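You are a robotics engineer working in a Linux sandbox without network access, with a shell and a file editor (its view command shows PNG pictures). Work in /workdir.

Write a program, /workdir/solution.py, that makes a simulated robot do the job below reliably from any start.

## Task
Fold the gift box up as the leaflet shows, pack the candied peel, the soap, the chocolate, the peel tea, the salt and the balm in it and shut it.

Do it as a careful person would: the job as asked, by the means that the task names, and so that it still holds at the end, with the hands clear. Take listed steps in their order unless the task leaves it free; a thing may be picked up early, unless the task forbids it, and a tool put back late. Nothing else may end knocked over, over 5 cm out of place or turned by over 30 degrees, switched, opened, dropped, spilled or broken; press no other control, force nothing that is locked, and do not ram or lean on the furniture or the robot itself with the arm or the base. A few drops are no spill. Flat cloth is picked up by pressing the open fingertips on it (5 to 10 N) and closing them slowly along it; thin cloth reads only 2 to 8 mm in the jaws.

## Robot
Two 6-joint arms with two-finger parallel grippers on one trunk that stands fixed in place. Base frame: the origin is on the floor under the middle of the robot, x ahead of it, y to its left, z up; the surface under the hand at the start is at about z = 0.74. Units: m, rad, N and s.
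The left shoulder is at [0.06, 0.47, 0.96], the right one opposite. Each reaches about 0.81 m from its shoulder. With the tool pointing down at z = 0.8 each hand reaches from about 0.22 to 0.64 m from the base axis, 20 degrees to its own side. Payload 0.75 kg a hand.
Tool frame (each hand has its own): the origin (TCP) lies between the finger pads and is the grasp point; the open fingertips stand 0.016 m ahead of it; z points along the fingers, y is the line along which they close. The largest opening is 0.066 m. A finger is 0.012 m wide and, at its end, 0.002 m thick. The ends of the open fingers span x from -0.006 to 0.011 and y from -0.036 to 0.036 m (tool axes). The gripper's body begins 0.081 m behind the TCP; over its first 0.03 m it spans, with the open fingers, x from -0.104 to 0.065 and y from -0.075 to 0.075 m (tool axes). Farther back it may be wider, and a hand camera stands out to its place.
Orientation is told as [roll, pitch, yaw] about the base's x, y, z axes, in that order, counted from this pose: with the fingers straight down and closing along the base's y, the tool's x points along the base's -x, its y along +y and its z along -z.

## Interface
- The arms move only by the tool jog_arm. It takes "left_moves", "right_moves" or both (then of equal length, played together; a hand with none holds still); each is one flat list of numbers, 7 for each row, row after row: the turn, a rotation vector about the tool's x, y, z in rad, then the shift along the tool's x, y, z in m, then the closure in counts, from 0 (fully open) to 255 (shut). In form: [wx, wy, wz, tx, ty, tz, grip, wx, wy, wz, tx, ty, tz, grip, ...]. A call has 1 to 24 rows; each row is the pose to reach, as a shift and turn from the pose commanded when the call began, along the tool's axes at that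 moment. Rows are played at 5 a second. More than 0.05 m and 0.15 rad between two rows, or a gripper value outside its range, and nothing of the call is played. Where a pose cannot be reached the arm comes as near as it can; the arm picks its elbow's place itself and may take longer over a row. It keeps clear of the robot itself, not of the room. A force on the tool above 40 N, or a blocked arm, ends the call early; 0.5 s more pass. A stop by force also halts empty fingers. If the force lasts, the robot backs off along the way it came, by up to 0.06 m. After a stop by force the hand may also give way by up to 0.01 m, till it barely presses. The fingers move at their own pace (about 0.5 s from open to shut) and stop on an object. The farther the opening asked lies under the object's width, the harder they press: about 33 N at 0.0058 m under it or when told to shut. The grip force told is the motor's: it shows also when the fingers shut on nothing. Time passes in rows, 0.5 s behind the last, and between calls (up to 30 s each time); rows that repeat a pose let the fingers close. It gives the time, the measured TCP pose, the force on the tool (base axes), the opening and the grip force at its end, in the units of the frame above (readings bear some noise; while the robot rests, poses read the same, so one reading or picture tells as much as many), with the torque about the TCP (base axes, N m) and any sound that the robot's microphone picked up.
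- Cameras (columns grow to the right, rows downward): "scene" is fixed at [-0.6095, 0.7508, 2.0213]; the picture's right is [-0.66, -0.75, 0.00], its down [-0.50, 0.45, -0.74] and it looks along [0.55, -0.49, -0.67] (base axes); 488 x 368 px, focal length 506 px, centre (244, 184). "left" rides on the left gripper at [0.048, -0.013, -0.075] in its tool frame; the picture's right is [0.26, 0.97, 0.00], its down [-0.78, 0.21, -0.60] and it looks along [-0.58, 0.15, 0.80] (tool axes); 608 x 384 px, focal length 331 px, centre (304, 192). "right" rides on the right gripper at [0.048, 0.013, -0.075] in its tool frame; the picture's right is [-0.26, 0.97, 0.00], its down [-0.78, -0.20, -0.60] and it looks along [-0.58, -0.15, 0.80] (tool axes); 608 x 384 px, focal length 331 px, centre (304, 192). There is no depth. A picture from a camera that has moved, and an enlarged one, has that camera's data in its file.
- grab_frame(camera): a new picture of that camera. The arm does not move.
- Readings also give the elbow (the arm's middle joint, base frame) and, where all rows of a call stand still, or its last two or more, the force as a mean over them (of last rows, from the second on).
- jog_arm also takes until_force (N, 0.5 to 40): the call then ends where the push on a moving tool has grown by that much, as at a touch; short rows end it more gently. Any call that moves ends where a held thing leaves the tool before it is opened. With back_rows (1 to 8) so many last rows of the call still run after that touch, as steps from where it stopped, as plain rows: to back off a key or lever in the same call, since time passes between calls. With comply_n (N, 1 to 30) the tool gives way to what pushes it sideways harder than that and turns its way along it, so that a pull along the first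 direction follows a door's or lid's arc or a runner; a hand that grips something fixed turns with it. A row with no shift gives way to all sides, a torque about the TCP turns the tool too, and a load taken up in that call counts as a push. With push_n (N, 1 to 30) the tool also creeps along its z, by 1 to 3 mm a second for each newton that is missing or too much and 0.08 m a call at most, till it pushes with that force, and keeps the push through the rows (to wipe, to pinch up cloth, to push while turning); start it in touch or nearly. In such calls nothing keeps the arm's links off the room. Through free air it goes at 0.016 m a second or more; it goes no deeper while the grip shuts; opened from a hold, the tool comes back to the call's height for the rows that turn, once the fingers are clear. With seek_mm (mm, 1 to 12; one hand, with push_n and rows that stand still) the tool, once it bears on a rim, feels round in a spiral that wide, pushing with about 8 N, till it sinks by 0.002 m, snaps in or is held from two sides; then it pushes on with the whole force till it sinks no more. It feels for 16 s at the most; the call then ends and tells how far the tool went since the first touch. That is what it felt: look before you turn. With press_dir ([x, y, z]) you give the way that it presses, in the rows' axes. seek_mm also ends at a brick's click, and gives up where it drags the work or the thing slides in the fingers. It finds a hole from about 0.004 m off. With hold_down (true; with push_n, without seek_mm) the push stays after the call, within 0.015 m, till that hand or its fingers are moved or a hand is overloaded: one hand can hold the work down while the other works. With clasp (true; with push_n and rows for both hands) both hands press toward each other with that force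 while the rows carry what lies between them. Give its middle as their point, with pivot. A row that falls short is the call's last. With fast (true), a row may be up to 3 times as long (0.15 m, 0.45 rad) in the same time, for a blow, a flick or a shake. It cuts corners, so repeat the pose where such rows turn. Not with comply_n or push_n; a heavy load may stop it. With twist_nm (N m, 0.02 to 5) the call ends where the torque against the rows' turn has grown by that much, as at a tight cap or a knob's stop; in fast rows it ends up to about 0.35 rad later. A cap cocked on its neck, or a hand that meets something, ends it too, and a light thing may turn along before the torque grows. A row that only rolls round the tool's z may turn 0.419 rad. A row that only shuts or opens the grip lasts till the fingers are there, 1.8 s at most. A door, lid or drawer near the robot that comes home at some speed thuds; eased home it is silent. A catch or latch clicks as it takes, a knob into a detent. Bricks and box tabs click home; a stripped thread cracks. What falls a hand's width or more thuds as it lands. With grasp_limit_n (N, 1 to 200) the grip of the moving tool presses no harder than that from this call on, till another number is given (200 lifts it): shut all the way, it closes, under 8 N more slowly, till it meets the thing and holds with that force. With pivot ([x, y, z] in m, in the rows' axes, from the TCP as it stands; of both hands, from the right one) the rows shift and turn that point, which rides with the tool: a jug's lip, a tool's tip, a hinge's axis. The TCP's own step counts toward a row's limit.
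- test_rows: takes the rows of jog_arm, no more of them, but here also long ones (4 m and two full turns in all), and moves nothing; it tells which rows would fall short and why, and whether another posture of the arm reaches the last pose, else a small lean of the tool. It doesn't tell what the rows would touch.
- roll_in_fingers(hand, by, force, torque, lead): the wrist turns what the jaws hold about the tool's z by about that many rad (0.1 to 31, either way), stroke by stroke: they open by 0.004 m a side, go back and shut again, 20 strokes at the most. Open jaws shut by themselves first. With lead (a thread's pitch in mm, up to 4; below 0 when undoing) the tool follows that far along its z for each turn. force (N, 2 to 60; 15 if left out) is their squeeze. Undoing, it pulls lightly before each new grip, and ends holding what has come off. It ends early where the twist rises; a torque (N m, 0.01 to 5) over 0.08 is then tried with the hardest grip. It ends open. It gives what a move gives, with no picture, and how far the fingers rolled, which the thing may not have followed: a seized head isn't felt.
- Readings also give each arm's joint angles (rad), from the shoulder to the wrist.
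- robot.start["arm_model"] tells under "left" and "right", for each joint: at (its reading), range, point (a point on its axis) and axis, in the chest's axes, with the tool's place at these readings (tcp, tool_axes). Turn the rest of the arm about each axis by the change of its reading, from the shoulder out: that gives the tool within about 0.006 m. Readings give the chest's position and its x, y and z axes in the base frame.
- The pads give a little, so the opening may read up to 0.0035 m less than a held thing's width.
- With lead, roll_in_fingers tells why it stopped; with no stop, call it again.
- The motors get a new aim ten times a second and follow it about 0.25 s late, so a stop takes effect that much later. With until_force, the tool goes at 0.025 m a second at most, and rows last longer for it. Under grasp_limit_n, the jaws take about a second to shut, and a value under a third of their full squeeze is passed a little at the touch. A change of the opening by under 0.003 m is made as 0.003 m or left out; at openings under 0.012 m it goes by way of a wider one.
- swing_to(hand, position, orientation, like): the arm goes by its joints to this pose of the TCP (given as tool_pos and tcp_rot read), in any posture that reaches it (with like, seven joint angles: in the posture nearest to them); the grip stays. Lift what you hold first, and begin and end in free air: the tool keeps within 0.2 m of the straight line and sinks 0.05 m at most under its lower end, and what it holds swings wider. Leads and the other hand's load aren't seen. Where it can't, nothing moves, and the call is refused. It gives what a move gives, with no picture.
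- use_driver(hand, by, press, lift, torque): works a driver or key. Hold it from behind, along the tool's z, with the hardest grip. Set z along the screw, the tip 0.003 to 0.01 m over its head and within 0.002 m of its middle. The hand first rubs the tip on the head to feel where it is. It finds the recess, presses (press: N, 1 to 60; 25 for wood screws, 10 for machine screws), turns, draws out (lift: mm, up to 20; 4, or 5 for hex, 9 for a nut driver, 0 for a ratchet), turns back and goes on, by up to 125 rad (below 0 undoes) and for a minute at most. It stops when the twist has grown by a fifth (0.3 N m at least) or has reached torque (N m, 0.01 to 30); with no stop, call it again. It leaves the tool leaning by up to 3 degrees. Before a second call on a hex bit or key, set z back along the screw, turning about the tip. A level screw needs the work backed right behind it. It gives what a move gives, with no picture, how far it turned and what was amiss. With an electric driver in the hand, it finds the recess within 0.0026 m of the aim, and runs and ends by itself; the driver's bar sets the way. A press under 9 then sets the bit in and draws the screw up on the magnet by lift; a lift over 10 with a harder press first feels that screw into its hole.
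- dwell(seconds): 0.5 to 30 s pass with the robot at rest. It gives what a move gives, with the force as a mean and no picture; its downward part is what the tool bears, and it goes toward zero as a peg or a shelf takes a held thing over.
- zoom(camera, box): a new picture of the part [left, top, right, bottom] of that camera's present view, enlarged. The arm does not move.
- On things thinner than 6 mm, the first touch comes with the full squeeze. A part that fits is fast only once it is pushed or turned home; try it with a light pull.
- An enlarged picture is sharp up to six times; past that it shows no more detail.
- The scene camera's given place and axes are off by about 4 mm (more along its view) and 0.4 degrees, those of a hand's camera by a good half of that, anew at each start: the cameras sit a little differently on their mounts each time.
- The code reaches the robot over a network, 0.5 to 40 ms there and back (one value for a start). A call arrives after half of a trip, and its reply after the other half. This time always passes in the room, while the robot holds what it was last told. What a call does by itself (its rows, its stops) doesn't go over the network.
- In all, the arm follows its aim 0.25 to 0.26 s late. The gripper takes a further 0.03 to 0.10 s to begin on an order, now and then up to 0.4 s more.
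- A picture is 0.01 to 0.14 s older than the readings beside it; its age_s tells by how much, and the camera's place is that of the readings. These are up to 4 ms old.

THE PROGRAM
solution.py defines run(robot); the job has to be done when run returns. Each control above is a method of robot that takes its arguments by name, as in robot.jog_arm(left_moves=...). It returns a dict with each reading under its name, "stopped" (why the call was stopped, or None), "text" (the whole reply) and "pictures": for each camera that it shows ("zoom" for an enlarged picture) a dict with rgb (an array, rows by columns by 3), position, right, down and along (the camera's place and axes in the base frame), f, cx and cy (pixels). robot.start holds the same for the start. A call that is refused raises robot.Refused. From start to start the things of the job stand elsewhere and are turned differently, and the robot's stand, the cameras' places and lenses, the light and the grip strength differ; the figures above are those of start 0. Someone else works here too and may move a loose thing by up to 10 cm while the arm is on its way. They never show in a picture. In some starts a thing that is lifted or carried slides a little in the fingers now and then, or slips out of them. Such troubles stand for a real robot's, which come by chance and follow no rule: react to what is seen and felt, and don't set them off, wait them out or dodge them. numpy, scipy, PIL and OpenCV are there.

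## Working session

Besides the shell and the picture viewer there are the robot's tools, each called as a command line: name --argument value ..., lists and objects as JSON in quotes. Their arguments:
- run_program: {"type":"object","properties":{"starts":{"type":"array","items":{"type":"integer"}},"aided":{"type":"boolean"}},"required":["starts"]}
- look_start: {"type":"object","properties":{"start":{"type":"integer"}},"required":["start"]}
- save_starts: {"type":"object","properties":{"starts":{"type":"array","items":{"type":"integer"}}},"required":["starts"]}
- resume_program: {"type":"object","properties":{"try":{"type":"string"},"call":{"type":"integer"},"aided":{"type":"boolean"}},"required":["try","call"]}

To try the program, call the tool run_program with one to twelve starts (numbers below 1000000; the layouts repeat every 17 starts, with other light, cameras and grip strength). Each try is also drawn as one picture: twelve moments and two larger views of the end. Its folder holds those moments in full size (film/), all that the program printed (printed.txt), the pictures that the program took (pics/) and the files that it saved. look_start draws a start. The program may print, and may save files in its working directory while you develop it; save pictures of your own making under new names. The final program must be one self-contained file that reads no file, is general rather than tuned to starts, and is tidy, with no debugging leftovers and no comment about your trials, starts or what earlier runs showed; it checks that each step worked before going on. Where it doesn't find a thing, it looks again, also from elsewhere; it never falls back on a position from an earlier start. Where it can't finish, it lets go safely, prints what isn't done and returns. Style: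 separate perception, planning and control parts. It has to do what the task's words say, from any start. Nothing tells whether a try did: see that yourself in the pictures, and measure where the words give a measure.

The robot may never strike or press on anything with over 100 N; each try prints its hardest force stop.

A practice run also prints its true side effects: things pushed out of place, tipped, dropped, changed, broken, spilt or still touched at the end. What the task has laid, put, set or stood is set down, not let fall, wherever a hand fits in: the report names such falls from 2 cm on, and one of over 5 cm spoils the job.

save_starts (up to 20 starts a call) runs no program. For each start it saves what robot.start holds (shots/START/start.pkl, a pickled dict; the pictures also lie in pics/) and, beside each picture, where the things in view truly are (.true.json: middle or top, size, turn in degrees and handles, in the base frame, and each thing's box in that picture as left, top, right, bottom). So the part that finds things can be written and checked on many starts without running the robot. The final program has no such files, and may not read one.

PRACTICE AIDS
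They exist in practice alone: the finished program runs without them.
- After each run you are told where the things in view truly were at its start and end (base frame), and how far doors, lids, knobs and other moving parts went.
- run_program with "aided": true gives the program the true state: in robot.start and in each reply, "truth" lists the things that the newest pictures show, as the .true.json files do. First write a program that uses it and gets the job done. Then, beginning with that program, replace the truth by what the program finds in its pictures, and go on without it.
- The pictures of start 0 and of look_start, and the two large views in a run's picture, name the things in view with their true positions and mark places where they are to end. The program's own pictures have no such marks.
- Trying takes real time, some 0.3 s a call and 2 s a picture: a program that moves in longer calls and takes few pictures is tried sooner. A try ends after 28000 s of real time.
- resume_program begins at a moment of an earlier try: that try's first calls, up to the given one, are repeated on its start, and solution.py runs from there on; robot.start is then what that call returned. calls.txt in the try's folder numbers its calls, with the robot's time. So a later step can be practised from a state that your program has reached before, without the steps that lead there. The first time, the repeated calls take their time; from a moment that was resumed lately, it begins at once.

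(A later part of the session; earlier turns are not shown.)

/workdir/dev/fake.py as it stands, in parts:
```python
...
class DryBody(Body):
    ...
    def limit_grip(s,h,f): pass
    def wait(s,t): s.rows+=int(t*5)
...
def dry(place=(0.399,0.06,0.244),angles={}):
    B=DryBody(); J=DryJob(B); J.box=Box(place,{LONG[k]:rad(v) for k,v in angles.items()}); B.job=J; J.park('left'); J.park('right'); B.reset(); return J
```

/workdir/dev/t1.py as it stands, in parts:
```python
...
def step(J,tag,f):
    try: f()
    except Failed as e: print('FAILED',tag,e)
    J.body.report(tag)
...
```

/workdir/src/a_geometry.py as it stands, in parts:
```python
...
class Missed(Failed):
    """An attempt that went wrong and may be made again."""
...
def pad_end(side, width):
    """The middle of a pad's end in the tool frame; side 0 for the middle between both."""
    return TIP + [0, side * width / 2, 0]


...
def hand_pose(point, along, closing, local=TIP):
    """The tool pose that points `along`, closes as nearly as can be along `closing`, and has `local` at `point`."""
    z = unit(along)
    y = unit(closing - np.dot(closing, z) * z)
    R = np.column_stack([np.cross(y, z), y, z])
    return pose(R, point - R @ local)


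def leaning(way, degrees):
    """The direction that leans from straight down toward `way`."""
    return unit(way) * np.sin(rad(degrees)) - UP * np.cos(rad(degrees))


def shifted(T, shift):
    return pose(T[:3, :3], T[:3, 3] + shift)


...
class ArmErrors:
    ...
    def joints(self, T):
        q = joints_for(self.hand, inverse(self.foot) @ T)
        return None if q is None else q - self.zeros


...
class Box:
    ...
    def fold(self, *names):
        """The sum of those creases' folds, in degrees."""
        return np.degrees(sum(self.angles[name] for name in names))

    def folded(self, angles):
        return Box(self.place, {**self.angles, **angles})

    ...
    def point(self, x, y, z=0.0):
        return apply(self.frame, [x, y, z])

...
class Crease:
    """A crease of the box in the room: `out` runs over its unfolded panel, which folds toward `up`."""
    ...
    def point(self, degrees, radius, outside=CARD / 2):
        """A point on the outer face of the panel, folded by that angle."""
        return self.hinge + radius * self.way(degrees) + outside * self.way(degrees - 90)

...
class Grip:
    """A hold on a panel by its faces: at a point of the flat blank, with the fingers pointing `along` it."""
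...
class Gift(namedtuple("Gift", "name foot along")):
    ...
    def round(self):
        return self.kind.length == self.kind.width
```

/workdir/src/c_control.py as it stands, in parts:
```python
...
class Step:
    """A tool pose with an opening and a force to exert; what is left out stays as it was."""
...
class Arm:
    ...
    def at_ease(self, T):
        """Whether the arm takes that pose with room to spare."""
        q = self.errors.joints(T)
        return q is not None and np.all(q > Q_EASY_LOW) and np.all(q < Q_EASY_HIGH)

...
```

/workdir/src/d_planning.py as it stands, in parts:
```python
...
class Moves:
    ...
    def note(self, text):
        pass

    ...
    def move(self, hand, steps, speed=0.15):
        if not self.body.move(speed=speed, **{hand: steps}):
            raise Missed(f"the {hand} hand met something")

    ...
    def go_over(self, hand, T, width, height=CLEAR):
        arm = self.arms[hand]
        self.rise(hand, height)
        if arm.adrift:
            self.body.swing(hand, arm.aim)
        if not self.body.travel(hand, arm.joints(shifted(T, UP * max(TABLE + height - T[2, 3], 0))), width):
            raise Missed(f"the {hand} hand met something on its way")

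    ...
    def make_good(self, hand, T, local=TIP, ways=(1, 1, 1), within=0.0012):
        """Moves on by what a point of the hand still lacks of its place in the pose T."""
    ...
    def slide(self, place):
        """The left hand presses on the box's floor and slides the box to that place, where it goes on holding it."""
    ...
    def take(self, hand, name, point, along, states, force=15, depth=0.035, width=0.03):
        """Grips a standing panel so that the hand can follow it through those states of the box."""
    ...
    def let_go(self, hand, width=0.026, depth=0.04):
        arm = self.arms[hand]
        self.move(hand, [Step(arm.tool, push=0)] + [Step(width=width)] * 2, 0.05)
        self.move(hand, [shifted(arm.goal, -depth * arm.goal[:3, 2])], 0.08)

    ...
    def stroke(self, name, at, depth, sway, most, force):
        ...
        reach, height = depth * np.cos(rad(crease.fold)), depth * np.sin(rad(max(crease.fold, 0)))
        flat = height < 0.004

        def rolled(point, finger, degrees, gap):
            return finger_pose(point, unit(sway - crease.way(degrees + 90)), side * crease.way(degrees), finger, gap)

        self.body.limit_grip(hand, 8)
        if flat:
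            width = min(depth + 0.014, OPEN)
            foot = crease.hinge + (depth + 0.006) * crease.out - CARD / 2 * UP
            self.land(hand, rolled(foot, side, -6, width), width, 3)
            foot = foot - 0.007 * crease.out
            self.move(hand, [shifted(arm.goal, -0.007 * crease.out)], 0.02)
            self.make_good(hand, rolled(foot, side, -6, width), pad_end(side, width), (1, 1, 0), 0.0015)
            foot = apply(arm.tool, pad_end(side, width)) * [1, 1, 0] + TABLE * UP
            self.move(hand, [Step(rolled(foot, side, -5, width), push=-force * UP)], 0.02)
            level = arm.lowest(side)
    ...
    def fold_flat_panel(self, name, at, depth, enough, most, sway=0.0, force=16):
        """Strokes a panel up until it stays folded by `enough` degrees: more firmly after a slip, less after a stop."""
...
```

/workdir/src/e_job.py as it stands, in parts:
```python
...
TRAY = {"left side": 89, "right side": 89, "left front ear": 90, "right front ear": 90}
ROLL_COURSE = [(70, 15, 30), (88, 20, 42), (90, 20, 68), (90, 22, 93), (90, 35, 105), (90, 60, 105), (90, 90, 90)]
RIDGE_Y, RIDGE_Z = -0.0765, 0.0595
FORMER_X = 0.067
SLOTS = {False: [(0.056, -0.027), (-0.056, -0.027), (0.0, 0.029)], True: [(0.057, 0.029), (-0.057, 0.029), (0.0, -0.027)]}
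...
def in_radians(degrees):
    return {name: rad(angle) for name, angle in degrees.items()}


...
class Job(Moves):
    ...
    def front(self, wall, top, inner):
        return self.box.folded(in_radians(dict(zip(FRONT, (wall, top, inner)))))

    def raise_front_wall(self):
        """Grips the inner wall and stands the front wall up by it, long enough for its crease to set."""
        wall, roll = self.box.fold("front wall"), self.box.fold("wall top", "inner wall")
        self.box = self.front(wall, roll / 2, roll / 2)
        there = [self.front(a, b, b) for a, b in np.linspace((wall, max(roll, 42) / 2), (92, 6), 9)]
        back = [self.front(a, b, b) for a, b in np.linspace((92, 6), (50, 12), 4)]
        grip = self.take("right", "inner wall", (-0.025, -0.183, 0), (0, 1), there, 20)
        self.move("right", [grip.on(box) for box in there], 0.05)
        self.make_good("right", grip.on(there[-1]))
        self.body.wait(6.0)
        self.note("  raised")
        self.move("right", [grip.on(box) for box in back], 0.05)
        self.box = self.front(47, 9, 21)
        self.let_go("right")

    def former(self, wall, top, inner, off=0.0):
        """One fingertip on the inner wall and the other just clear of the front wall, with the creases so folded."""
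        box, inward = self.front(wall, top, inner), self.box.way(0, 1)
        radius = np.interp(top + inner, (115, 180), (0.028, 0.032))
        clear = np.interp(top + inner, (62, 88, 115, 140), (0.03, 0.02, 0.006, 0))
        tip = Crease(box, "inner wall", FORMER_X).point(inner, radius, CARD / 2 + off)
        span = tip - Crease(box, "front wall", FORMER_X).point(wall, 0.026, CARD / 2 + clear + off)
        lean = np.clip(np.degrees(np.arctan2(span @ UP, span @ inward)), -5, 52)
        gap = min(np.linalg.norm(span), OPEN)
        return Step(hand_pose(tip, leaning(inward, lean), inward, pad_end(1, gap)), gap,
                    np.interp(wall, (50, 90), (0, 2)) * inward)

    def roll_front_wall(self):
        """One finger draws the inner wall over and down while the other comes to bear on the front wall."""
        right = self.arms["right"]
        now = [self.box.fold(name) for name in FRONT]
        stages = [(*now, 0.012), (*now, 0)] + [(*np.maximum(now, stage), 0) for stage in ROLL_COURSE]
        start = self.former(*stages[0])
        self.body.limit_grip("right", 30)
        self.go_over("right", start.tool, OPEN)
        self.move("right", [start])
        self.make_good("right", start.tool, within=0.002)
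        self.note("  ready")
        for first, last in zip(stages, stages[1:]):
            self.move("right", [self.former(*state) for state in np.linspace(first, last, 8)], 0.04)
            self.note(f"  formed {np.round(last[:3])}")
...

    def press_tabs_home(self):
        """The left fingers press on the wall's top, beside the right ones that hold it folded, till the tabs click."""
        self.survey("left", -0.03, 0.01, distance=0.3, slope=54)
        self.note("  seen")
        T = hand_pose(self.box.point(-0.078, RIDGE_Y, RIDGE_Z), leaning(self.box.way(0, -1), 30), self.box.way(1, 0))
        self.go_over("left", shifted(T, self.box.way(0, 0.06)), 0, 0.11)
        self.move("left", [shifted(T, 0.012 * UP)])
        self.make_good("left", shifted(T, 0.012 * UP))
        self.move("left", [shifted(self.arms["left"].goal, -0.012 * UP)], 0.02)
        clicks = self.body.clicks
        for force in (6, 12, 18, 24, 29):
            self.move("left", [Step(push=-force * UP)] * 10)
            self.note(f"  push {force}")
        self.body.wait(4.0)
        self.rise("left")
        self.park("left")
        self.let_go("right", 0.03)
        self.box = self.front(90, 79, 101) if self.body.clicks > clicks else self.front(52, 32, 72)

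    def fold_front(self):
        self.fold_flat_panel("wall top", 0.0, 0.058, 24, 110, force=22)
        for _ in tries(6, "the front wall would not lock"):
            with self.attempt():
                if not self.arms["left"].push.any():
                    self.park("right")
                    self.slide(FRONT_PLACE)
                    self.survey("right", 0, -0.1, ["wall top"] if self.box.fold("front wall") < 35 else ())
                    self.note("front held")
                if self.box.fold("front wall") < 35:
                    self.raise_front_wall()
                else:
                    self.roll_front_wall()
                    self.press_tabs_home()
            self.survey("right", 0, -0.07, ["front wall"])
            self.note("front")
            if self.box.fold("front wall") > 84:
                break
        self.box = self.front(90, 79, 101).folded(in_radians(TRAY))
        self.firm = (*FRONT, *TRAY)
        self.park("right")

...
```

resume_program --try "065_start11" --call 323 --aided true

```text
start 11: the program ran to its end; ended at 1071 s after 430 calls; force stops 0; side effects: none; picture: runs/067_start11/film.png
truly, at the start (base frame, m): gift box middle [0.399, 0.06, 0.741], turned 14.0 degrees; candied peel middle [0.353, -0.23, 0.749], turned -71.0 degrees; gift box inside top [0.398, 0.061, 0.743], turned 14.0 degrees; soap middle [0.479, -0.242, 0.749], turned -123.0 degrees; chocolate middle [0.572, -0.156, 0.748], turned -77.0 degrees; peel tea middle [0.299, -0.372, 0.749], turned -97.0 degrees; salt middle [0.419, -0.365, 0.749], turned -114.0 degrees; balm middle [0.607, -0.331, 0.748], turned -76.0 degrees; gift box left side middle [0.278, 0.029, 0.741], turned to 0.0 degrees (shut 90.0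, open 0.0); gift box left front ear middle [0.305, -0.075, 0.741], turned to -0.0 degrees (shut 90.0, open 0.0); gift box left back ear middle [0.252, 0.133, 0.741], turned to 0.0 degrees (shut 90.0, open 0.0); gift box front wall middle [0.426, -0.046, 0.741], turned to -0.0 degrees (shut 90.0, open 0.0); gift box wall top middle [0.433, -0.076, 0.741], turned to -0.0 degrees (shut 90.0, open 0.0); gift box back wall middle [0.372, 0.166, 0.741], turned to -0.0 degrees (shut 90.0, open 0.0); gift box inner wall middle [0.441, -0.106, 0.741], turned to -0.0 degrees (shut 90.0, open 0.0); gift box left lid wing middle [0.236, 0.242, 0.741], turned to 0.0 degrees (shut 90.0, open 0.0)
truly, at the end (base frame, m): gift box middle [0.352, 0.049, 0.742], turned 4.0 degrees; candied peel middle [0.353, -0.23, 0.749], turned -71.0 degrees; gift box inside top [0.352, 0.051, 0.743], turned 4.0 degrees; soap middle [0.479, -0.242, 0.749], turned -123.0 degrees; chocolate middle [0.572, -0.156, 0.748], turned -77.0 degrees; peel tea middle [0.299, -0.372, 0.749], turned -97.0 degrees; salt middle [0.419, -0.365, 0.749], turned -114.0 degrees; balm middle [0.607, -0.331, 0.748], turned -76.0 degrees; gift box right back ear middle [0.413, 0.134, 0.769], turned to 86.2 degrees (shut 90.0, open 0.0); gift box left back ear middle [0.278, 0.124, 0.77], turned to 86.7 degrees (shut 90.0, open 0.0); gift box inner wall middle [0.358, -0.043, 0.806], turned to 57.8 degrees (shut 90.0, open 0.0); gift box back wall middle [0.344, 0.158, 0.742], turned to -0.0 degrees (shut 90.0, open 0.0); gift box wall top middle [0.36, -0.066, 0.788], turned to 37.8 degrees (shut 90.0, open 0.0); gift box right side middle [0.448, 0.056, 0.769], turned to 90.4 degrees (shut 90.0, open 0.0); gift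 box left side middle [0.255, 0.042, 0.769], turned to 88.0 degrees (shut 90.0, open 0.0); gift box left front ear middle [0.289, -0.033, 0.77], turned to 91.3 degrees (shut 90.0, open 0.0)
truly, parts that move: gift box left side turns from 90 (shut) to 0 (open) degrees: 0 at the start, 0 to 146.9 on the way, 88 at the end; gift box left front ear turns from 90 (shut) to 0 (open) degrees: -0 at the start, -25.3 to 155.9 on the way, 91.3 at the end; gift box left back ear turns from 90 (shut) to 0 (open) degrees: 0 at the start, -25.6 to 155.2 on the way, 86.7 at the end; gift box front wall turns from 90 (shut) to 0 (open) degrees: -0 at the start, -5.4 to 90.5 on the way, 51.9 at the end; gift box wall top turns from 90 (shut) to 0 (open) degrees: -0 at the start, -0.2 to 98.5 on the way, 37.8 at the end; gift box back wall turns from 90 (shut) to 0 (open) degrees: -0 at the start, -1.5 to 1.3 on the way, -0 at the end; gift box inner wall turns from 90 (shut) to 0 (open) degrees: -0 at the start, -2.2 to 99.9 on the way, 57.8 at the end; gift box left lid wing turns from 90 (shut) to 0 (open) degrees: 0 at the start, 0 to 0 on the way, 0 at the end
CKPT fold_ears 420 box [0.363, 0.217, 0.742] y2 t0 RS=89 LS=88 RBE=86.2 LBE=86.7 RFE=87.5 LFE=87.4
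[573] MISSED the front wall is not between the fingers: (350.2,42.2,-1.0) RS=90 LS=89 RBE=90 LBE=87 RFE=89 LFE=87 FW=42 WT=12 IW=25 sh=0.96 | box [0.351, 0.046, 0.741] y-1 t0 RS=90 LS=90 RBE=86.2 LBE=86.7 RFE=89.8 FW=90.3 WT=97.6 IW=60.5
[614] MISSED the front wall is not between the fingers: (350.8,46.9,-0.3) RS=91 LS=89 RBE=90 LBE=87 RFE=89 LFE=87 FW=50 WT=18 IW=27 sh=0.92 | box [0.35, 0.05, 0.742] y0 t0 RS=90.4 RBE=86.2 LBE=86.7 RFE=93.8 FW=65.4 WT=37.3 IW=82.1
[657] MISSED the front wall is not between the fingers: (353.5,43.8,0.9) RS=92 LS=89 RBE=91 LBE=87 RFE=89 LFE=87 FW=50 WT=19 IW=29 sh=0.94 | box [0.352, 0.048, 0.742] y1 t0 RS=90.7 RBE=86.2 LBE=86.7 RFE=97.8 FW=64.2 WT=26.6 IW=92.9
[701] MISSED the front wall is not between the fingers: (354.5,44.0,1.7) RS=92 LS=88 RBE=92 LBE=87 RFE=89 LFE=87 FW=50 WT=20 IW=31 sh=0.93 | box [0.355, 0.049, 0.743] y2 t1 RS=90.9 RBE=86.2 LBE=86.7 RFE=103.8 FW=63.5 WT=25.1 IW=94.5 BW=0.8
[746] MISSED the front wall is not between the fingers: (350.8,42.4,3.2) RS=92 LS=87 RBE=92 LBE=87 RFE=89 LFE=86 FW=50 WT=20 IW=31 sh=0.93 | box [0.351, 0.047, 0.742] y4 t0 RS=91 RBE=86.2 LBE=86.7 RFE=104.6 FW=63.2 WT=26.4 IW=93.2
FAILED 753 the front wall would not lock
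```

```bash
cd /workdir; d=$(ls -d runs/*_start11 | tail -1); cut -c1-250 $d/log.txt | head -70
```

```text
[335]   gripped: L w=2.1 sq=24 F=4 e=[-0.6  2.   3.6] R w=0.0 sq=19 F=22 e=[ 1.6  0.1 -0.2] | box [0.367, 0.213, 0.742] y0 t0 LS=87.2 LBE=-12.9 LFE=-10.4
[341]   turned: L w=2.1 sq=24 F=3 e=[-1.8 -2.8  5. ] R w=0.0 sq=19 F=20 e=[ 1.7  0.5 -0. ] | box [0.366, 0.214, 0.743] y0 t1 RS=89.6 LS=88.6 LBE=155.1 RFE=-18.7 LFE=-10.4 FW=-2.7 WT=0.9 IW=1.2
[348] left back ear: (365.9,211.5,0.3) RS=90 LS=88 RBE=-19 LBE=87 RFE=-19 LFE=-12 sh=0.96 | box [0.366, 0.214, 0.742] y0 t0 RS=89.6 LS=87.7 LBE=86.7 RFE=-18.7 LFE=-10.4 FW=-1
[355]   gripped: L w=2.1 sq=24 F=3 e=[-0.3  1.8  3.8] R w=0.0 sq=20 F=18 e=[ 1.7  0.7 -0.1] | box [0.366, 0.214, 0.742] y1 t0 RS=90 RBE=-17.5 LFE=-10.4 FW=-0.9
[363]   turned: L w=2.1 sq=24 F=10 e=[-1.1 -7.4  5.4] R w=0.0 sq=19 F=18 e=[ 1.8  0.9 -0.1] | box [0.366, 0.214, 0.742] y0 t1 RS=89 RBE=153.8 LBE=86.7 RFE=-18.6 LFE=-10.4 FW=-1.9 IW=0.8
[370] right back ear: (364.6,212.5,0.7) RS=90 LS=88 RBE=87 LBE=87 RFE=-19 LFE=-12 sh=0.96 | box [0.365, 0.215, 0.742] y1 t0 LS=87.6 RBE=86.2 LBE=86.7 RFE=-18.6 LFE=-10.4 FW=-1.1
[378]   gripped: L w=2.1 sq=25 F=2 e=[ 1.4 -0.4  7.5] R w=0.0 sq=19 F=18 e=[ 1.7  1.1 -0.3] | box [0.365, 0.215, 0.742] y1 t0 RS=89.4 LS=87.6 RBE=86.2 RFE=-19.2 LFE=-10.4 FW=-1
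[384]   turned: L w=2.1 sq=24 F=10 e=[-1.2 -0.2  5.8] R w=0.0 sq=18 F=18 e=[ 1.6  1.2 -0.2] | box [0.364, 0.215, 0.742] y1 t0 RS=88.4 LS=87.6 RBE=86.2 RFE=154.1 LFE=-10.4 FW=-0.9
[391] right front ear: (362.4,213.7,1.4) RS=90 LS=88 RBE=89 LBE=87 RFE=90 LFE=-12 sh=0.95 | box [0.363, 0.216, 0.742] y1 t0 LS=87.6 RBE=86.2 LBE=86.7 RFE=87.5 LFE=-10.4
[404]   gripped: L w=2.1 sq=24 F=3 e=[2.  0.6 5.7] R w=0.0 sq=19 F=19 e=[ 2.7 -1.   0.6] | box [0.363, 0.216, 0.742] y2 t0 RS=89 LS=87.4 LBE=86.7 RFE=87.5 LFE=-12.5
[411]   turned: L w=2.1 sq=25 F=9 e=[2.5 3.4 4.3] R w=0.0 sq=19 F=18 e=[ 2.9 -0.8  0.6] | box [0.361, 0.216, 0.742] y2 t0 RS=89 LS=89.2 LBE=86.7 RFE=87.5 LFE=154.4
[418] left front ear: (362.8,214.6,1.4) RS=89 LS=88 RBE=89 LBE=87 RFE=89 LFE=87 sh=0.91 | box [0.363, 0.217, 0.742] y2 t0 RS=89 LS=88 RBE=86.2 LBE=86.7 RFE=87.5 LFE=87.4
CKPT fold_ears 420 box [0.363, 0.217, 0.742] y2 t0 RS=89 LS=88 RBE=86.2 LBE=86.7 RFE=87.5 LFE=87.4
[440]   level -1.6 rise 0.37: L w=65.9 sq=0 F=18 e=[-0.6  2.   1. ] | box [0.365, 0.224, 0.742] y2 t0 RS=89 LS=88 RBE=86.2 LBE=86.7 RFE=87.5 LFE=87.4
[442]   touch: L w=65.5 sq=6 F=16 e=[-1.1  1.8  0.5] | box [0.364, 0.226, 0.742] y2 t0 RS=89 LS=87.9 RBE=86.2 LBE=86.7 RFE=87.5 LFE=87.4
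[446]   held 47 back 7.9 grip 53.6: L w=53.8 sq=0 F=14 e=[-4.4  4.2 -3. ] | box [0.363, 0.233, 0.742] y0 t0 RS=89 LS=87.9 RBE=86.2 LBE=86.7 RFE=87.5 LFE=87.4 WT=5.3 IW=-1.3
[452] wall top force 22: (361.9,233.6,0.1) RS=90 LS=88 RBE=89 LBE=87 RFE=89 LFE=87 WT=4 sh=0.99 | box [0.362, 0.236, 0.742] y0 t0 RS=89 LS=87.9 RBE=86.2 LBE=86.7 RFE=87.5 LFE=87.4 WT=5.3 IW=-1.3
[466]   touch: L w=61.9 sq=7 F=15 e=[-2.6  2.6  0.3] | box [0.361, 0.24, 0.742] y0 t0 RS=89 LS=87.9 RBE=86.2 LBE=86.7 RFE=87.5 LFE=87.4 WT=4.9 IW=-1.3
[469]   held 48 back 3.2 grip 52.6: L w=56.3 sq=7 F=20 e=[-3.2  1.8 -0.5] | box [0.361, 0.242, 0.742] y-1 t0 RS=89 LS=87.9 RBE=86.2 LBE=86.7 RFE=87.4 LFE=87.4 WT=33 IW=14.6
[475] wall top force 25: (359.9,240.8,-0.8) RS=90 LS=88 RBE=89 LBE=87 RFE=90 LFE=87 WT=13 sh=0.93 | box [0.36, 0.244, 0.742] y-1 t0 RS=89 LS=87.9 RBE=86.2 LBE=86.7 RFE=87.4 LFE=87.4 WT=14.1 IW=-1.2
[485]   touch: L w=63.6 sq=7 F=17 e=[-1.5  0.6  0.3] | box [0.361, 0.245, 0.742] y-1 t0 RS=89 LS=87.9 RBE=86.2 LBE=86.7 RFE=87.4 LFE=87.4 WT=13.9 IW=-0.7
[488]   held 60 back 6.9 grip 52.0: L w=56.9 sq=7 F=23 e=[-3.1  1.7 -0.5] | box [0.36, 0.248, 0.742] y-2 t0 RS=89 LS=87.9 RBE=86.2 LBE=86.7 RFE=87.4 LFE=87.4 WT=46.8 IW=13.3
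[494] wall top force 25: (358.5,247.5,-2.0) RS=90 LS=88 RBE=89 LBE=87 RFE=90 LFE=87 WT=23 sh=0.91 | box [0.359, 0.25, 0.742] y-2 t0 RS=89 LS=87.9 RBE=86.2 LBE=86.7 RFE=87.4 LFE=87.4 WT=23.4
[504]   touch: L w=61.1 sq=6 F=16 e=[-1.6  0.8  0.3] | box [0.358, 0.252, 0.742] y-2 t0 RS=89 LS=87.9 RBE=86.2 LBE=86.7 RFE=87.4 LFE=87.4 WT=23.5
[507]   held 72 back 9.1 grip 47.6: L w=52.1 sq=7 F=22 e=[-3.3  1.6 -0.4] | box [0.358, 0.255, 0.742] y-3 t0 RS=89 LS=87.9 RBE=86.2 LBE=86.7 RFE=87.4 LFE=87.4 WT=60.6 IW=12.1
[513] wall top force 25: (357.2,253.3,-3.0) RS=90 LS=88 RBE=89 LBE=87 RFE=89 LFE=87 WT=33 sh=0.94 | box [0.357, 0.256, 0.742] y-3 t0 RS=89 LS=87.9 RBE=86.2 LBE=86.7 RFE=87.4 LFE=87.4 WT=32.6 IW=0.8
[527] front held: (350.8,38.8,-0.7) RS=90 LS=88 RBE=89 LBE=87 RFE=89 LFE=87 WT=33 sh=0.99 | box [0.352, 0.042, 0.741] y-1 t0 RS=88.9 LS=87.6 RBE=86.2 LBE=86.7 RFE=87.4 LFE=87.4
[536]   gripped: L w=0.0 sq=0 F=8 e=[-2.6  3.5  0.3] R w=4.6 sq=20 F=2 e=[-0.6  0.9 -1. ] | box [0.351, 0.042, 0.741] y-1 t0 RS=88.9 LS=87.6 RBE=86.2 LBE=86.7 LFE=87.4 WT=26.2
[541]   raised: L w=0.0 sq=0 F=7 e=[-1.7  6.8  1. ] R w=2.1 sq=24 F=18 e=[ 2.1 -4.  -1.6] | box [0.353, 0.046, 0.742] y0 t0 RS=88.9 LS=87.5 RBE=86.2 LBE=86.7 LFE=88.8 FW=82.4 WT=26 IW=-2.2
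[547] front: (350.2,42.2,-1.0) RS=90 LS=89 RBE=90 LBE=87 RFE=89 LFE=87 FW=42 WT=12 IW=25 sh=0.96 | box [0.351, 0.045, 0.741] y-1 t0 RS=88.9 LS=87.5 RBE=86.2 LBE=86.7 RFE=89 LFE=88.8 WT=28
[554]   ready: L w=0.0 sq=0 F=5 e=[-2.6  6.2  0.7] R w=65.9 sq=0 F=7 e=[ 0.8 -0.5 -0.3] | box [0.351, 0.045, 0.741] y-1 t0 RS=88.9 LS=87.5 RBE=86.2 LBE=86.7 RFE=89 FW=45.4 WT=28
[556]   formed [42. 12. 25.]: L w=0.0 sq=0 F=5 e=[-2.6  6.2  0.7] R w=65.9 sq=0 F=7 e=[ 0.6 -0.6 -0.5] | box [0.351, 0.045, 0.741] y-1 t0 RS=88.9 LS=87.5 RBE=86.2 LBE=86.7 RFE=89 FW=45.4 WT=28
[558]   formed [70. 15. 30.]: L w=0.0 sq=0 F=6 e=[-2.6  6.2  0.7] R w=65.9 sq=0 F=9 e=[0.4 1.  1. ] | box [0.351, 0.045, 0.741] y-1 t0 RS=88.9 LS=87.5 RBE=86.2 LBE=86.7 RFE=89 FW=70.7 WT=36.6 IW=1.4
[560]   formed [88. 20. 42.]: L w=0.0 sq=0 F=6 e=[-2.6  6.2  0.7] R w=65.9 sq=0 F=5 e=[2.1 1.5 3.3] | box [0.351, 0.045, 0.741] y-1 t0 RS=88.9 LS=87.5 RBE=86.2 LBE=86.7 RFE=90 FW=90.4 WT=43.1 IW=3.2
[562]   formed [90. 20. 68.]: L w=0.0 sq=0 F=6 e=[-2.7  6.2  0.6] R w=65.9 sq=0 F=12 e=[2.5 2.7 4.3] | box [0.351, 0.045, 0.741] y-1 t0 RS=88.9 LS=87.9 RBE=86.2 LBE=86.7 RFE=90.1 FW=90.5 WT=62.2 IW=8.4
[564]   formed [90. 22. 93.]: L w=0.0 sq=0 F=6 e=[-2.7  6.2  0.6] R w=43.9 sq=1 F=8 e=[2.5 6.6 8. ] | box [0.351, 0.045, 0.741] y-1 t0 RS=88.9 LS=88.6 RBE=86.2 LBE=86.7 RFE=90.1 FW=89.8 WT=78.6 IW=9.9
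[566]   formed [ 90.  35. 105.]: L w=0.0 sq=0 F=6 e=[-2.6  6.4  0.6] R w=29.6 sq=5 F=15 e=[3.3 3.4 8.5] | box [0.351, 0.046, 0.741] y-1 t0 RS=90 LS=90 RBE=86.2 LBE=86.7 RFE=90 FW=90.5 WT=98.5 IW=15.1
[568]   formed [ 90.  60. 105.]: L w=0.0 sq=0 F=6 e=[-2.6  6.5  0.6] R w=18.5 sq=6 F=15 e=[3.4 3.6 8.5] | box [0.351, 0.046, 0.741] y-1 t0 RS=90 LS=90 RBE=86.2 LBE=86.7 RFE=90 FW=90.4 WT=97.9 IW=54.7
[570]   formed [90. 90. 90.]: L w=0.0 sq=0 F=6 e=[-2.6  6.5  0.6] R w=16.4 sq=24 F=7 e=[ 3.2  6.3 13.5] | box [0.351, 0.046, 0.741] y-1 t0 RS=90 LS=90 RBE=86.2 LBE=86.7 RFE=90 FW=90.4 WT=97.8 IW=60.2
[573]   squeezed: L w=0.0 sq=0 F=5 e=[-2.6  6.5  0.6] R w=16.4 sq=24 F=15 e=[ 3.3  6.2 13.4] | box [0.351, 0.046, 0.741] y-1 t0 RS=90 LS=90 RBE=86.2 LBE=86.7 RFE=89.8 FW=90.3 WT=97.6 IW=60.5
[573] MISSED the front wall is not between the fingers: (350.2,42.2,-1.0) RS=90 LS=89 RBE=90 LBE=87 RFE=89 LFE=87 FW=42 WT=12 IW=25 sh=0.96 | box [0.351, 0.046, 0.741] y-1 t0 RS=90 LS=90 RBE=86.2 LBE=86.7 RFE=89.8 FW=90.3 WT=97.6 IW=60.5
[580] front: (352.3,44.4,-0.2) RS=91 LS=89 RBE=89 LBE=87 RFE=89 LFE=87 FW=52 WT=21 IW=27 sh=0.95 | box [0.352, 0.047, 0.742] y0 t0 RS=90 LS=88 RBE=86.2 LBE=86.7 LFE=88.7 FW=51.9 WT=57.4 IW=34.2
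[590] front held: (350.8,46.9,-0.3) RS=91 LS=89 RBE=90 LBE=87 RFE=89 LFE=87 FW=50 WT=18 IW=27 sh=0.92 | box [0.35, 0.048, 0.741] y0 t0 RS=90 LS=88 RBE=86.2 LBE=86.7 RFE=89.5 LFE=88.7 WT=57.2 IW=34.2
[595]   ready: L w=0.0 sq=0 F=8 e=[-3.9  4.6  0.6] R w=65.9 sq=0 F=7 e=[ 0.2 -0.7  1.1] | box [0.35, 0.048, 0.741] y0 t0 RS=90 LS=88 RBE=86.2 LBE=86.7 RFE=89.5 FW=51.2 WT=57.2 IW=34.2
[597]   formed [50. 18. 27.]: L w=0.0 sq=0 F=8 e=[-3.9  4.6  0.6] R w=65.9 sq=0 F=8 e=[ 1.  -0.6  0.4] | box [0.35, 0.049, 0.741] y0 t0 RS=90 LS=88 RBE=86.2 LBE=86.7 RFE=89.5 FW=51.2 WT=57.2 IW=34.2
[599]   formed [70. 18. 30.]: L w=0.0 sq=0 F=6 e=[-3.9  4.6  0.6] R w=65.9 sq=0 F=8 e=[-0.   1.2  0.1] | box [0.35, 0.049, 0.741] y0 t0 RS=90 LS=88 RBE=86.2 LBE=86.7 RFE=89.5 FW=51.2 WT=57.2 IW=34.2
[601]   formed [88. 20. 42.]: L w=0.0 sq=0 F=7 e=[-3.9  4.7  0.6] R w=65.9 sq=0 F=5 e=[-1.3  2.9  1.2] | box [0.35, 0.049, 0.741] y0 t0 RS=90 LS=88 RBE=86.2 LBE=86.7 RFE=89.5 FW=57.5 WT=57.4 IW=34.2
[603]   formed [90. 20. 68.]: L w=0.0 sq=0 F=7 e=[-3.9  4.7  0.6] R w=65.9 sq=0 F=10 e=[-0.9  2.   1.1] | box [0.35, 0.049, 0.741] y0 t0 RS=90 LS=88 RBE=86.2 LBE=86.7 RFE=89.5 FW=53.9 WT=57.3 IW=34.2
[605]   formed [90. 22. 93.]: L w=0.0 sq=0 F=6 e=[-2.4  8.4  0.5] R w=56.9 sq=23 F=17 e=[ 3.7 -5.2  0.6] | box [0.353, 0.052, 0.741] y1 t0 RS=90 LS=87.9 RBE=86.2 LBE=86.7 RFE=89.5 FW=47.1 WT=52.2 IW=52.7
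[607]   formed [ 90.  35. 105.]: L w=0.0 sq=0 F=7 e=[-2.   8.6  0.5] R w=56.5 sq=22 F=16 e=[ 4.1 -2.3  5. ] | box [0.353, 0.053, 0.741] y1 t0 RS=90 LS=87.9 RBE=86.2 LBE=86.7 RFE=89.5 FW=52.1 WT=52.2 IW=55
[609]   formed [ 90.  60. 105.]: L w=0.0 sq=0 F=5 e=[-2.4  8.4  0.6] R w=55.6 sq=20 F=11 e=[2.6 3.1 3.4] | box [0.352, 0.052, 0.741] y1 t0 RS=90 LS=88.9 RBE=86.2 LBE=86.7 RFE=89.5 FW=59.3 WT=55.1 IW=62.1
[611]   formed [90. 90. 90.]: L w=0.0 sq=0 F=7 e=[-3.   7.3  1.2] R w=52.9 sq=24 F=2 e=[0.3 4.1 5.7] | box [0.351, 0.051, 0.743] y0 t1 RS=90.3 RBE=86.2 LBE=86.7 RFE=93.8 FW=64.8 WT=41.3 IW=77.9 BW=1.1
[614]   squeezed: L w=0.0 sq=0 F=4 e=[-4.1  7.   0.9] R w=52.3 sq=21 F=6 e=[-0.9  1.6  2.1] | box [0.35, 0.05, 0.742] y0 t0 RS=90.4 RBE=86.2 LBE=86.7 RFE=93.8 FW=65.4 WT=37.3 IW=82.1
[614] MISSED the front wall is not between the fingers: (350.8,46.9,-0.3) RS=91 LS=89 RBE=90 LBE=87 RFE=89 LFE=87 FW=50 WT=18 IW=27 sh=0.92 | box [0.35, 0.05, 0.742] y0 t0 RS=90.4 RBE=86.2 LBE=86.7 RFE=93.8 FW=65.4 WT=37.3 IW=82.1
[621] front: (351.4,50.6,0.5) RS=92 LS=89 RBE=90 LBE=87 RFE=89 LFE=87 FW=52 WT=22 IW=29 sh=0.97 | box [0.351, 0.053, 0.742] y1 t0 RS=90.3 LS=87.9 RBE=86.2 LBE=86.7 LFE=91.3 FW=51.9 WT=46 IW=47.6
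[633] front held: (353.5,43.8,0.9) RS=92 LS=89 RBE=91 LBE=87 RFE=89 LFE=87 FW=50 WT=19 IW=29 sh=0.94 | box [0.353, 0.045, 0.741] y1 t0 RS=90.2 LS=87.9 RBE=86.2 LBE=86.7 RFE=91.3 LFE=91.2 WT=46.1 IW=47.4
[638]   ready: L w=0.0 sq=0 F=8 e=[-2.6  3.9  0.2] R w=65.9 sq=0 F=3 e=[ 2.1 -0.8  1.7] | box [0.353, 0.046, 0.741] y1 t0 RS=90.2 LS=87.9 RBE=86.2 LBE=86.7 RFE=91.3 FW=51 WT=46.1 IW=47.4
[640]   formed [50. 19. 29.]: L w=0.0 sq=0 F=8 e=[-2.6  3.9  0.2] R w=65.9 sq=0 F=8 e=[1.2 0.1 0.5] | box [0.353, 0.046, 0.741] y1 t0 RS=90.2 LS=87.9 RBE=86.2 LBE=86.7 RFE=91.3 FW=51 WT=46.1 IW=47.4
[642]   formed [70. 19. 30.]: L w=0.0 sq=0 F=7 e=[-2.6  4.   0.2] R w=65.9 sq=0 F=9 e=[-1.3  2.3  0.8] | box [0.353, 0.046, 0.741] y1 t0 RS=90.2 LS=87.9 RBE=86.2 LBE=86.7 RFE=91.3 FW=51 WT=46.1 IW=47.4
[644]   formed [88. 20. 42.]: L w=0.0 sq=0 F=7 e=[-2.5  4.   0.2] R w=65.9 sq=0 F=5 e=[-0.8  2.5  0.3] | box [0.353, 0.046, 0.741] y1 t0 RS=90.2 LS=87.9 RBE=86.2 LBE=86.7 RFE=91.3 FW=56.3 WT=47.8 IW=47.4
[646]   formed [90. 20. 68.]: L w=0.0 sq=0 F=6 e=[-2.6  4.   0.2] R w=65.9 sq=0 F=10 e=[0.1 2.8 1.9] | box [0.353, 0.046, 0.741] y1 t0 RS=90.2 LS=87.9 RBE=86.2 LBE=86.7 RFE=91.3 FW=55.4 WT=47.8 IW=47.4
[648]   formed [90. 22. 93.]: L w=0.0 sq=0 F=5 e=[-1.6  7.1  0.1] R w=55.0 sq=22 F=15 e=[ 4.5 -6.1  0.3] | box [0.355, 0.049, 0.741] y2 t0 RS=90.2 LS=87.9 RBE=86.2 LBE=86.7 RFE=91.3 FW=47.2 WT=37.5 IW=73.8
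[650]   formed [ 90.  35. 105.]: L w=0.0 sq=0 F=7 e=[-1.4  7.4  0.1] R w=54.4 sq=21 F=15 e=[ 4.9 -3.3  3.6] | box [0.355, 0.049, 0.741] y2 t0 RS=90.2 LS=87.9 RBE=86.2 LBE=86.7 RFE=91.3 FW=51.7 WT=37.4 IW=77.3
[652]   formed [ 90.  60. 105.]: L w=0.0 sq=0 F=7 e=[-2.   6.9  0.4] R w=52.7 sq=21 F=10 e=[2.3 4.  6.6] | box [0.354, 0.049, 0.742] y2 t1 RS=90.4 LS=90.4 RBE=86.2 LBE=86.7 RFE=97.1 FW=62.6 WT=29.3 IW=90.4
[654]   formed [90. 90. 90.]: L w=0.0 sq=0 F=6 e=[-2.2  6.5  0.5] R w=50.8 sq=22 F=9 e=[1.3 2.3 2.7] | box [0.354, 0.048, 0.742] y1 t1 RS=90.7 RBE=86.2 LBE=86.7 RFE=99.3 FW=64.2 WT=26.1 IW=93.4
[657]   squeezed: L w=0.0 sq=0 F=5 e=[-3.2  6.3  0.5] R w=50.8 sq=22 F=8 e=[-0.5  0.6  1.1] | box [0.352, 0.048, 0.742] y1 t0 RS=90.7 RBE=86.2 LBE=86.7 RFE=97.8 FW=64.2 WT=26.6 IW=92.9
[657] MISSED the front wall is not between the fingers: (353.5,43.8,0.9) RS=92 LS=89 RBE=91 LBE=87 RFE=89 LFE=87 FW=50 WT=19 IW=29 sh=0.94 | box [0.352, 0.048, 0.742] y1 t0 RS=90.7 RBE=86.2 LBE=86.7 RFE=97.8 FW=64.2 WT=26.6 IW=92.9
[664] front: (352.6,48.3,1.4) RS=92 LS=88 RBE=91 LBE=87 RFE=89 LFE=87 FW=51 WT=23 IW=32 sh=0.97 | box [0.352, 0.05, 0.742] y2 t0 RS=90.4 LS=88 RBE=86.2 LBE=86.7 LFE=91.3 FW=51.9 WT=42.7 IW=54.2
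[678] front held: (354.5,44.0,1.7) RS=92 LS=88 RBE=92 LBE=87 RFE=89 LFE=87 FW=50 WT=20 IW=31 sh=0.93 | box [0.354, 0.045, 0.741] y2 t0 RS=90.3 LS=87.9 RBE=86.2 LBE=86.7 RFE=91.3 LFE=91.2 WT=42.8 IW=54.1
[682]   ready: L w=0.0 sq=0 F=9 e=[-2.3  3.6 -0. ] R w=65.7 sq=0 F=7 e=[-0.4 -0.3 -0. ] | box [0.354, 0.045, 0.741] y2 t0 RS=90.3 LS=87.9 RBE=86.2 LBE=86.7 RFE=91.3 FW=51.1 WT=42.8 IW=54.1
```

```bash
cd /workdir
python3 - <<'E'
p='src/d_planning.py'; s=open(p).read()
s=s.replace("width = min(depth + 0.014, OPEN)","width = min(depth + (0.004 if name == \"inner wall\" else 0.014), OPEN)")
open(p,'w').write(s)
p='src/e_job.py'; s=open(p).read()
a=s.index('    def raise_front_wall'); b=s.index('    def press_tabs_home')
s=s[:a]+'''    def raise_front_wall(self):
        """Grips the inner wall and lifts the front wall by it, long enough for its crease to set."""
        wall, inner = self.box.fold("front wall"), self.box.fold("inner wall")
        there = [self.front(a, 0, b) for a, b in np.linspace((wall, inner), (70, 46), 9)]
        back = [self.front(a, 0, b) for a, b in np.linspace((70, 46), (40, 54), 4)]
        grip = self.take("right", "inner wall", (-0.025, -0.183, 0), (0, 1), there, 20)
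        self.move("right", [grip.on(box) for box in there], 0.05)
        self.make_good("right", grip.on(there[-1]))
        self.body.wait(6.0)
        self.note("  raised")
        self.move("right", [grip.on(box) for box in back], 0.05)
        self.box = back[-1]
        self.let_go("right")

    def former(self, wall, top, inner, off=0.0):
        """One fingertip on the front wall and, once that is up, the other on the inner wall; the creases so folded."""
        box, inward = self.front(wall, top, inner), self.box.way(0, 1)
        tip = Crease(box, "front wall", FORMER_X).point(wall, 0.03, CARD / 2 + off)
        span = Crease(box, "inner wall", FORMER_X).point(inner, 0.03) - tip
        lean = np.clip(np.degrees(np.arctan2(span @ UP, span @ inward)), -3, 52)
        gap = min(np.linalg.norm(span), OPEN) if wall >= 90 else OPEN
        return Step(hand_pose(tip, leaning(inward, lean), inward, pad_end(-1, gap)), gap,
                    np.interp(wall, (50, 90), (0, 2)) * inward)

    def roll_front_wall(self):
        """One finger stands the front wall up against the ears; the other then draws the inner wall over and down."""
        right, wall = self.arms["right"], self.box.fold("front wall")
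        under = self.former(wall, 0, 40, 0.007).tool
        start = shifted(under, -0.05 * under[:3, 2])
        self.body.limit_grip("right", 30)
        self.go_over("right", start, OPEN)
        self.move("right", [start])
        self.make_good("right", start, within=0.002)
        self.move("right", [under], 0.05)
        self.note("  ready")
        stages = [(wall, 0, 40), *ROLL_COURSE]
        for first, last in zip(stages, stages[1:]):
            self.move("right", [self.former(*state) for state in np.linspace(first, last, 8)], 0.04)
            self.note(f"  formed {np.round(last[:3])}")
        self.move("right", [Step(width=0)] * 8)
        self.body.wait(3.0)
        self.note("  squeezed")
        if not 0.005 < right.width < 0.014:
            raise Missed("the front wall is not between the fingers")
        self.body.limit_grip("right", 5)
        self.move("right", [Step(right.tool, push=0)] + [Step(width=0.022)] * 3 + [Step(width=0)] * 6)
        self.box = self.front(90, 50, 115).folded(in_radians(TRAY))
        self.note("  eased")

'''+s[b:]
s=s.replace('ROLL_COURSE = [(70, 15, 30), (88, 20, 42), (90, 20, 68), (90, 22, 93), (90, 35, 105), (90, 60, 105), (90, 90, 90)]','ROLL_COURSE = [(70, 0, 40), (90, 0, 30), (90, 8, 80), (90, 13, 105), (90, 25, 120), (90, 60, 120)]')
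s=s.replace('FORMER_X = 0.067','FORMER_X = 0.06')
s=s.replace('self.fold_flat_panel("wall top", 0.0, 0.058, 24, 110, force=22)','self.fold_flat_panel("inner wall", 0.0, 0.0524, 52, 112, force=22)')
s=s.replace('''["wall top"] if self.box.fold("front wall") < 35 else ())''','''["inner wall"] if self.box.fold("front wall") < 28 else ())''').replace('''if self.box.fold("front wall") < 35:''','''if self.box.fold("front wall") < 28:''')
open(p,'w').write(s)
E
cat > /tmp/t5.py <<'E'
import sys; sys.path.insert(0,'/workdir/dev')
exec(open('/workdir/dev/t1.py').read().split('for place in')[0])
for pl in ((0.355,0.04,0),(0.37,0.04,0.06),(0.37,0.05,-0.06)):
    J=dry((0.362,0.215,0),dict(LS=88,RS=89,LBE=87,RBE=87,LFE=87,RFE=87)); J.note=lambda t:None
    step(J,'iw',lambda:J.fold_flat_panel("inner wall", 0.0, 0.0524, 52, 112)); print(bs(J.box))
    J.box.place[2]=pl[2]
    step(J,'slide',lambda:J.slide(vec(*pl)))
    step(J,'raise',J.raise_front_wall)
    step(J,'roll',J.roll_front_wall); J.box=J.front(90,50,115)
    step(J,'tabs',J.press_tabs_home)
E
cd /tmp; python3 t5.py
```

```text
iw                     hands=264 table=38 stand=94 leaf=165 box=5 bend=0.83 q1=0.93 q5=1.00 q4=0.49 q3=1.46 rows 346
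(362.0,215.0,0.0) RS=89 LS=88 RBE=87 LBE=87 RFE=87 LFE=87 IW=63
slide                  hands=351 table=40 stand=108 leaf=164 box=2 bend=1.31 q1=0.64 q5=0.83 q4=0.48 q3=1.31 rows 382
FAILED raise the right hand cannot reach the inner wall
raise                  hands=9000 table=9000 stand=9000 leaf=9000 box=9000 bend=9.00 q1=0.00 q5=0.00 q4=9.00 q3=0.00 rows 382
FAILED roll the front wall is not between the fingers
roll                   hands=35 table=20 stand=131 leaf=108 box=4 bend=0.68 q1=0.99 q5=0.90 q4=0.62 q3=1.54 rows 472
tabs                   hands=2 table=40 stand=34 leaf=131 box=16 bend=0.64 q1=0.99 q5=1.03 q4=0.48 q3=1.21 rows 594
iw                     hands=264 table=38 stand=94 leaf=165 box=5 bend=0.83 q1=0.93 q5=1.00 q4=0.49 q3=1.46 rows 346
(362.0,215.0,0.0) RS=89 LS=88 RBE=87 LBE=87 RFE=87 LFE=87 IW=63
slide                  hands=351 table=40 stand=108 leaf=159 box=2 bend=1.31 q1=0.66 q5=0.84 q4=0.50 q3=1.29 rows 383
FAILED raise the right hand cannot reach the inner wall
raise                  hands=9000 table=9000 stand=9000 leaf=9000 box=9000 bend=9.00 q1=0.00 q5=0.00 q4=9.00 q3=0.00 rows 383
FAILED roll the front wall is not between the fingers
roll                   hands=33 table=20 stand=143 leaf=82 box=4 bend=0.51 q1=1.08 q5=0.82 q4=0.71 q3=1.39 rows 472
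tabs                   hands=2 table=40 stand=34 leaf=112 box=18 bend=0.45 q1=1.07 q5=0.94 q4=0.50 q3=1.16 rows 592
iw                     hands=264 table=38 stand=94 leaf=165 box=5 bend=0.83 q1=0.93 q5=1.00 q4=0.49 q3=1.46 rows 346
(362.0,215.0,0.0) RS=89 LS=88 RBE=87 LBE=87 RFE=87 LFE=87 IW=63
slide                  hands=351 table=40 stand=109 leaf=154 box=1 bend=1.31 q1=0.65 q5=0.82 q4=0.51 q3=1.27 rows 381
FAILED raise the right hand cannot reach the inner wall
raise                  hands=9000 table=9000 stand=9000 leaf=9000 box=9000 bend=9.00 q1=0.00 q5=0.00 q4=9.00 q3=0.00 rows 381
FAILED roll the front wall is not between the fingers
roll                   hands=37 table=20 stand=132 leaf=104 box=4 bend=0.55 q1=1.06 q5=0.95 q4=0.58 q3=1.59 rows 471
tabs                   hands=2 table=40 stand=34 leaf=120 box=14 bend=0.50 q1=1.05 q5=1.18 q4=0.51 q3=1.16 rows 594
```

```bash
cat > /tmp/t6.py <<'E'
import sys; sys.path.insert(0,'/workdir/dev')
from fake import *
J=dry((0.355,0.04,0))
for hand,places in (('right',[(0.355,0.04),(0.355,0.0),(0.355,-0.02)]),('left',[(0.36,0.24),(0.355,0.04),(0.355,0.1)])):
  arm=J.arms[hand]
  for pl in places:
    for X in (-0.025,-0.06,0.0,0.05):
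        J.box=Box((*pl,0)); o=[]
        for w,i in ((0,63),(35,54),(60,46),(70,40),(70,46),(80,46),(90,55)):
            qs=[arm.errors.joints(Grip('inner wall',(X,-0.183,0),(0,1),s).on(J.front(w,0,i))) for s in (1,-1)]
            ok=[arm.at_ease(Grip('inner wall',(X,-0.183,0),(0,1),s).on(J.front(w,0,i))) for s in (1,-1)]
            o.append(f"{w}/{i}:{'-' if qs[0] is None else round(qs[0][2],2)}{'*' if any(ok) else ' '}")
        print(hand,pl,X,' '.join(o))
E
cd /tmp; python3 t6.py
```

```text
right (0.355, 0.04) -0.025 0/63:2.02* 35/54:1.57* 60/46:1.07* 70/40:0.88* 70/46:0.63  80/46:-  90/55:- 
right (0.355, 0.04) -0.06 0/63:2.12* 35/54:1.67* 60/46:1.2* 70/40:1.02* 70/46:0.83* 80/46:-  90/55:- 
right (0.355, 0.04) 0.0 0/63:1.94* 35/54:1.49* 60/46:0.97* 70/40:0.74* 70/46:0.38  80/46:-  90/55:- 
right (0.355, 0.04) 0.05 0/63:1.76* 35/54:1.3* 60/46:0.66* 70/40:-  70/46:-  80/46:-  90/55:- 
right (0.355, 0.0) -0.025 0/63:2.12* 35/54:1.72* 60/46:1.31* 70/40:1.16* 70/46:1.01* 80/46:0.54  90/55:- 
right (0.355, 0.0) -0.06 0/63:2.23* 35/54:1.82* 60/46:1.41* 70/40:1.27* 70/46:1.14* 80/46:0.76* 90/55:- 
right (0.355, 0.0) 0.0 0/63:2.04* 35/54:1.64* 60/46:1.22* 70/40:1.06* 70/46:0.89* 80/46:-  90/55:- 
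right (0.355, 0.0) 0.05 0/63:1.86* 35/54:1.46* 60/46:0.99* 70/40:0.8* 70/46:0.54  80/46:-  90/55:- 
right (0.355, -0.02) -0.025 0/63:2.17* 35/54:1.79* 60/46:1.41* 70/40:1.27* 70/46:1.14* 80/46:0.79* 90/55:- 
right (0.355, -0.02) -0.06 0/63:2.28* 35/54:1.89* 60/46:1.51* 70/40:1.38* 70/46:1.26* 80/46:0.95* 90/55:- 
right (0.355, -0.02) 0.0 0/63:2.09* 35/54:1.72* 60/46:1.32* 70/40:1.18* 70/46:1.04* 80/46:0.63  90/55:- 
right (0.355, -0.02) 0.05 0/63:1.9* 35/54:1.54* 60/46:1.12* 70/40:0.95* 70/46:0.77* 80/46:-  90/55:- 
left (0.36, 0.24) -0.025 0/63:0.95* 35/54:1.58* 60/46:1.9* 70/40:1.98* 70/46:2.06* 80/46:2.18* 90/55:2.31*
left (0.36, 0.24) -0.06 0/63:1.09* 35/54:1.68* 60/46:2.01* 70/40:2.09* 70/46:2.16* 80/46:2.29* 90/55:2.43*
left (0.36, 0.24) 0.0 0/63:0.83* 35/54:1.5* 60/46:1.83* 70/40:1.9* 70/46:1.97* 80/46:2.09* 90/55:2.22*
left (0.36, 0.24) 0.05 0/63:0.35  35/54:1.31* 60/46:1.65* 70/40:1.72* 70/46:1.79* 80/46:1.91* 90/55:2.03*
left (0.355, 0.04) -0.025 0/63:-  35/54:-  60/46:1.05* 70/40:1.22* 70/46:1.36* 80/46:1.59* 90/55:1.86*
left (0.355, 0.04) -0.06 0/63:-  35/54:-  60/46:1.17* 70/40:1.33* 70/46:1.46* 80/46:1.69* 90/55:1.96*
left (0.355, 0.04) 0.0 0/63:-  35/54:-  60/46:0.94* 70/40:1.12* 70/46:1.27* 80/46:1.51* 90/55:1.78*
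left (0.355, 0.04) 0.05 0/63:-  35/54:-  60/46:0.62  70/40:0.87* 70/46:1.05* 80/46:1.32* 90/55:1.6*
left (0.355, 0.1) -0.025 0/63:-  35/54:0.78* 60/46:1.39* 70/40:1.51* 70/46:1.62* 80/46:1.81* 90/55:2.04*
left (0.355, 0.1) -0.06 0/63:-  35/54:0.94* 60/46:1.49* 70/40:1.61* 70/46:1.72* 80/46:1.91* 90/55:2.14*
left (0.355, 0.1) 0.0 0/63:-  35/54:0.61  60/46:1.3* 70/40:1.43* 70/46:1.54* 80/46:1.74* 90/55:1.96*
left (0.355, 0.1) 0.05 0/63:-  35/54:-  60/46:1.09* 70/40:1.24* 70/46:1.36* 80/46:1.56* 90/55:1.78*
```

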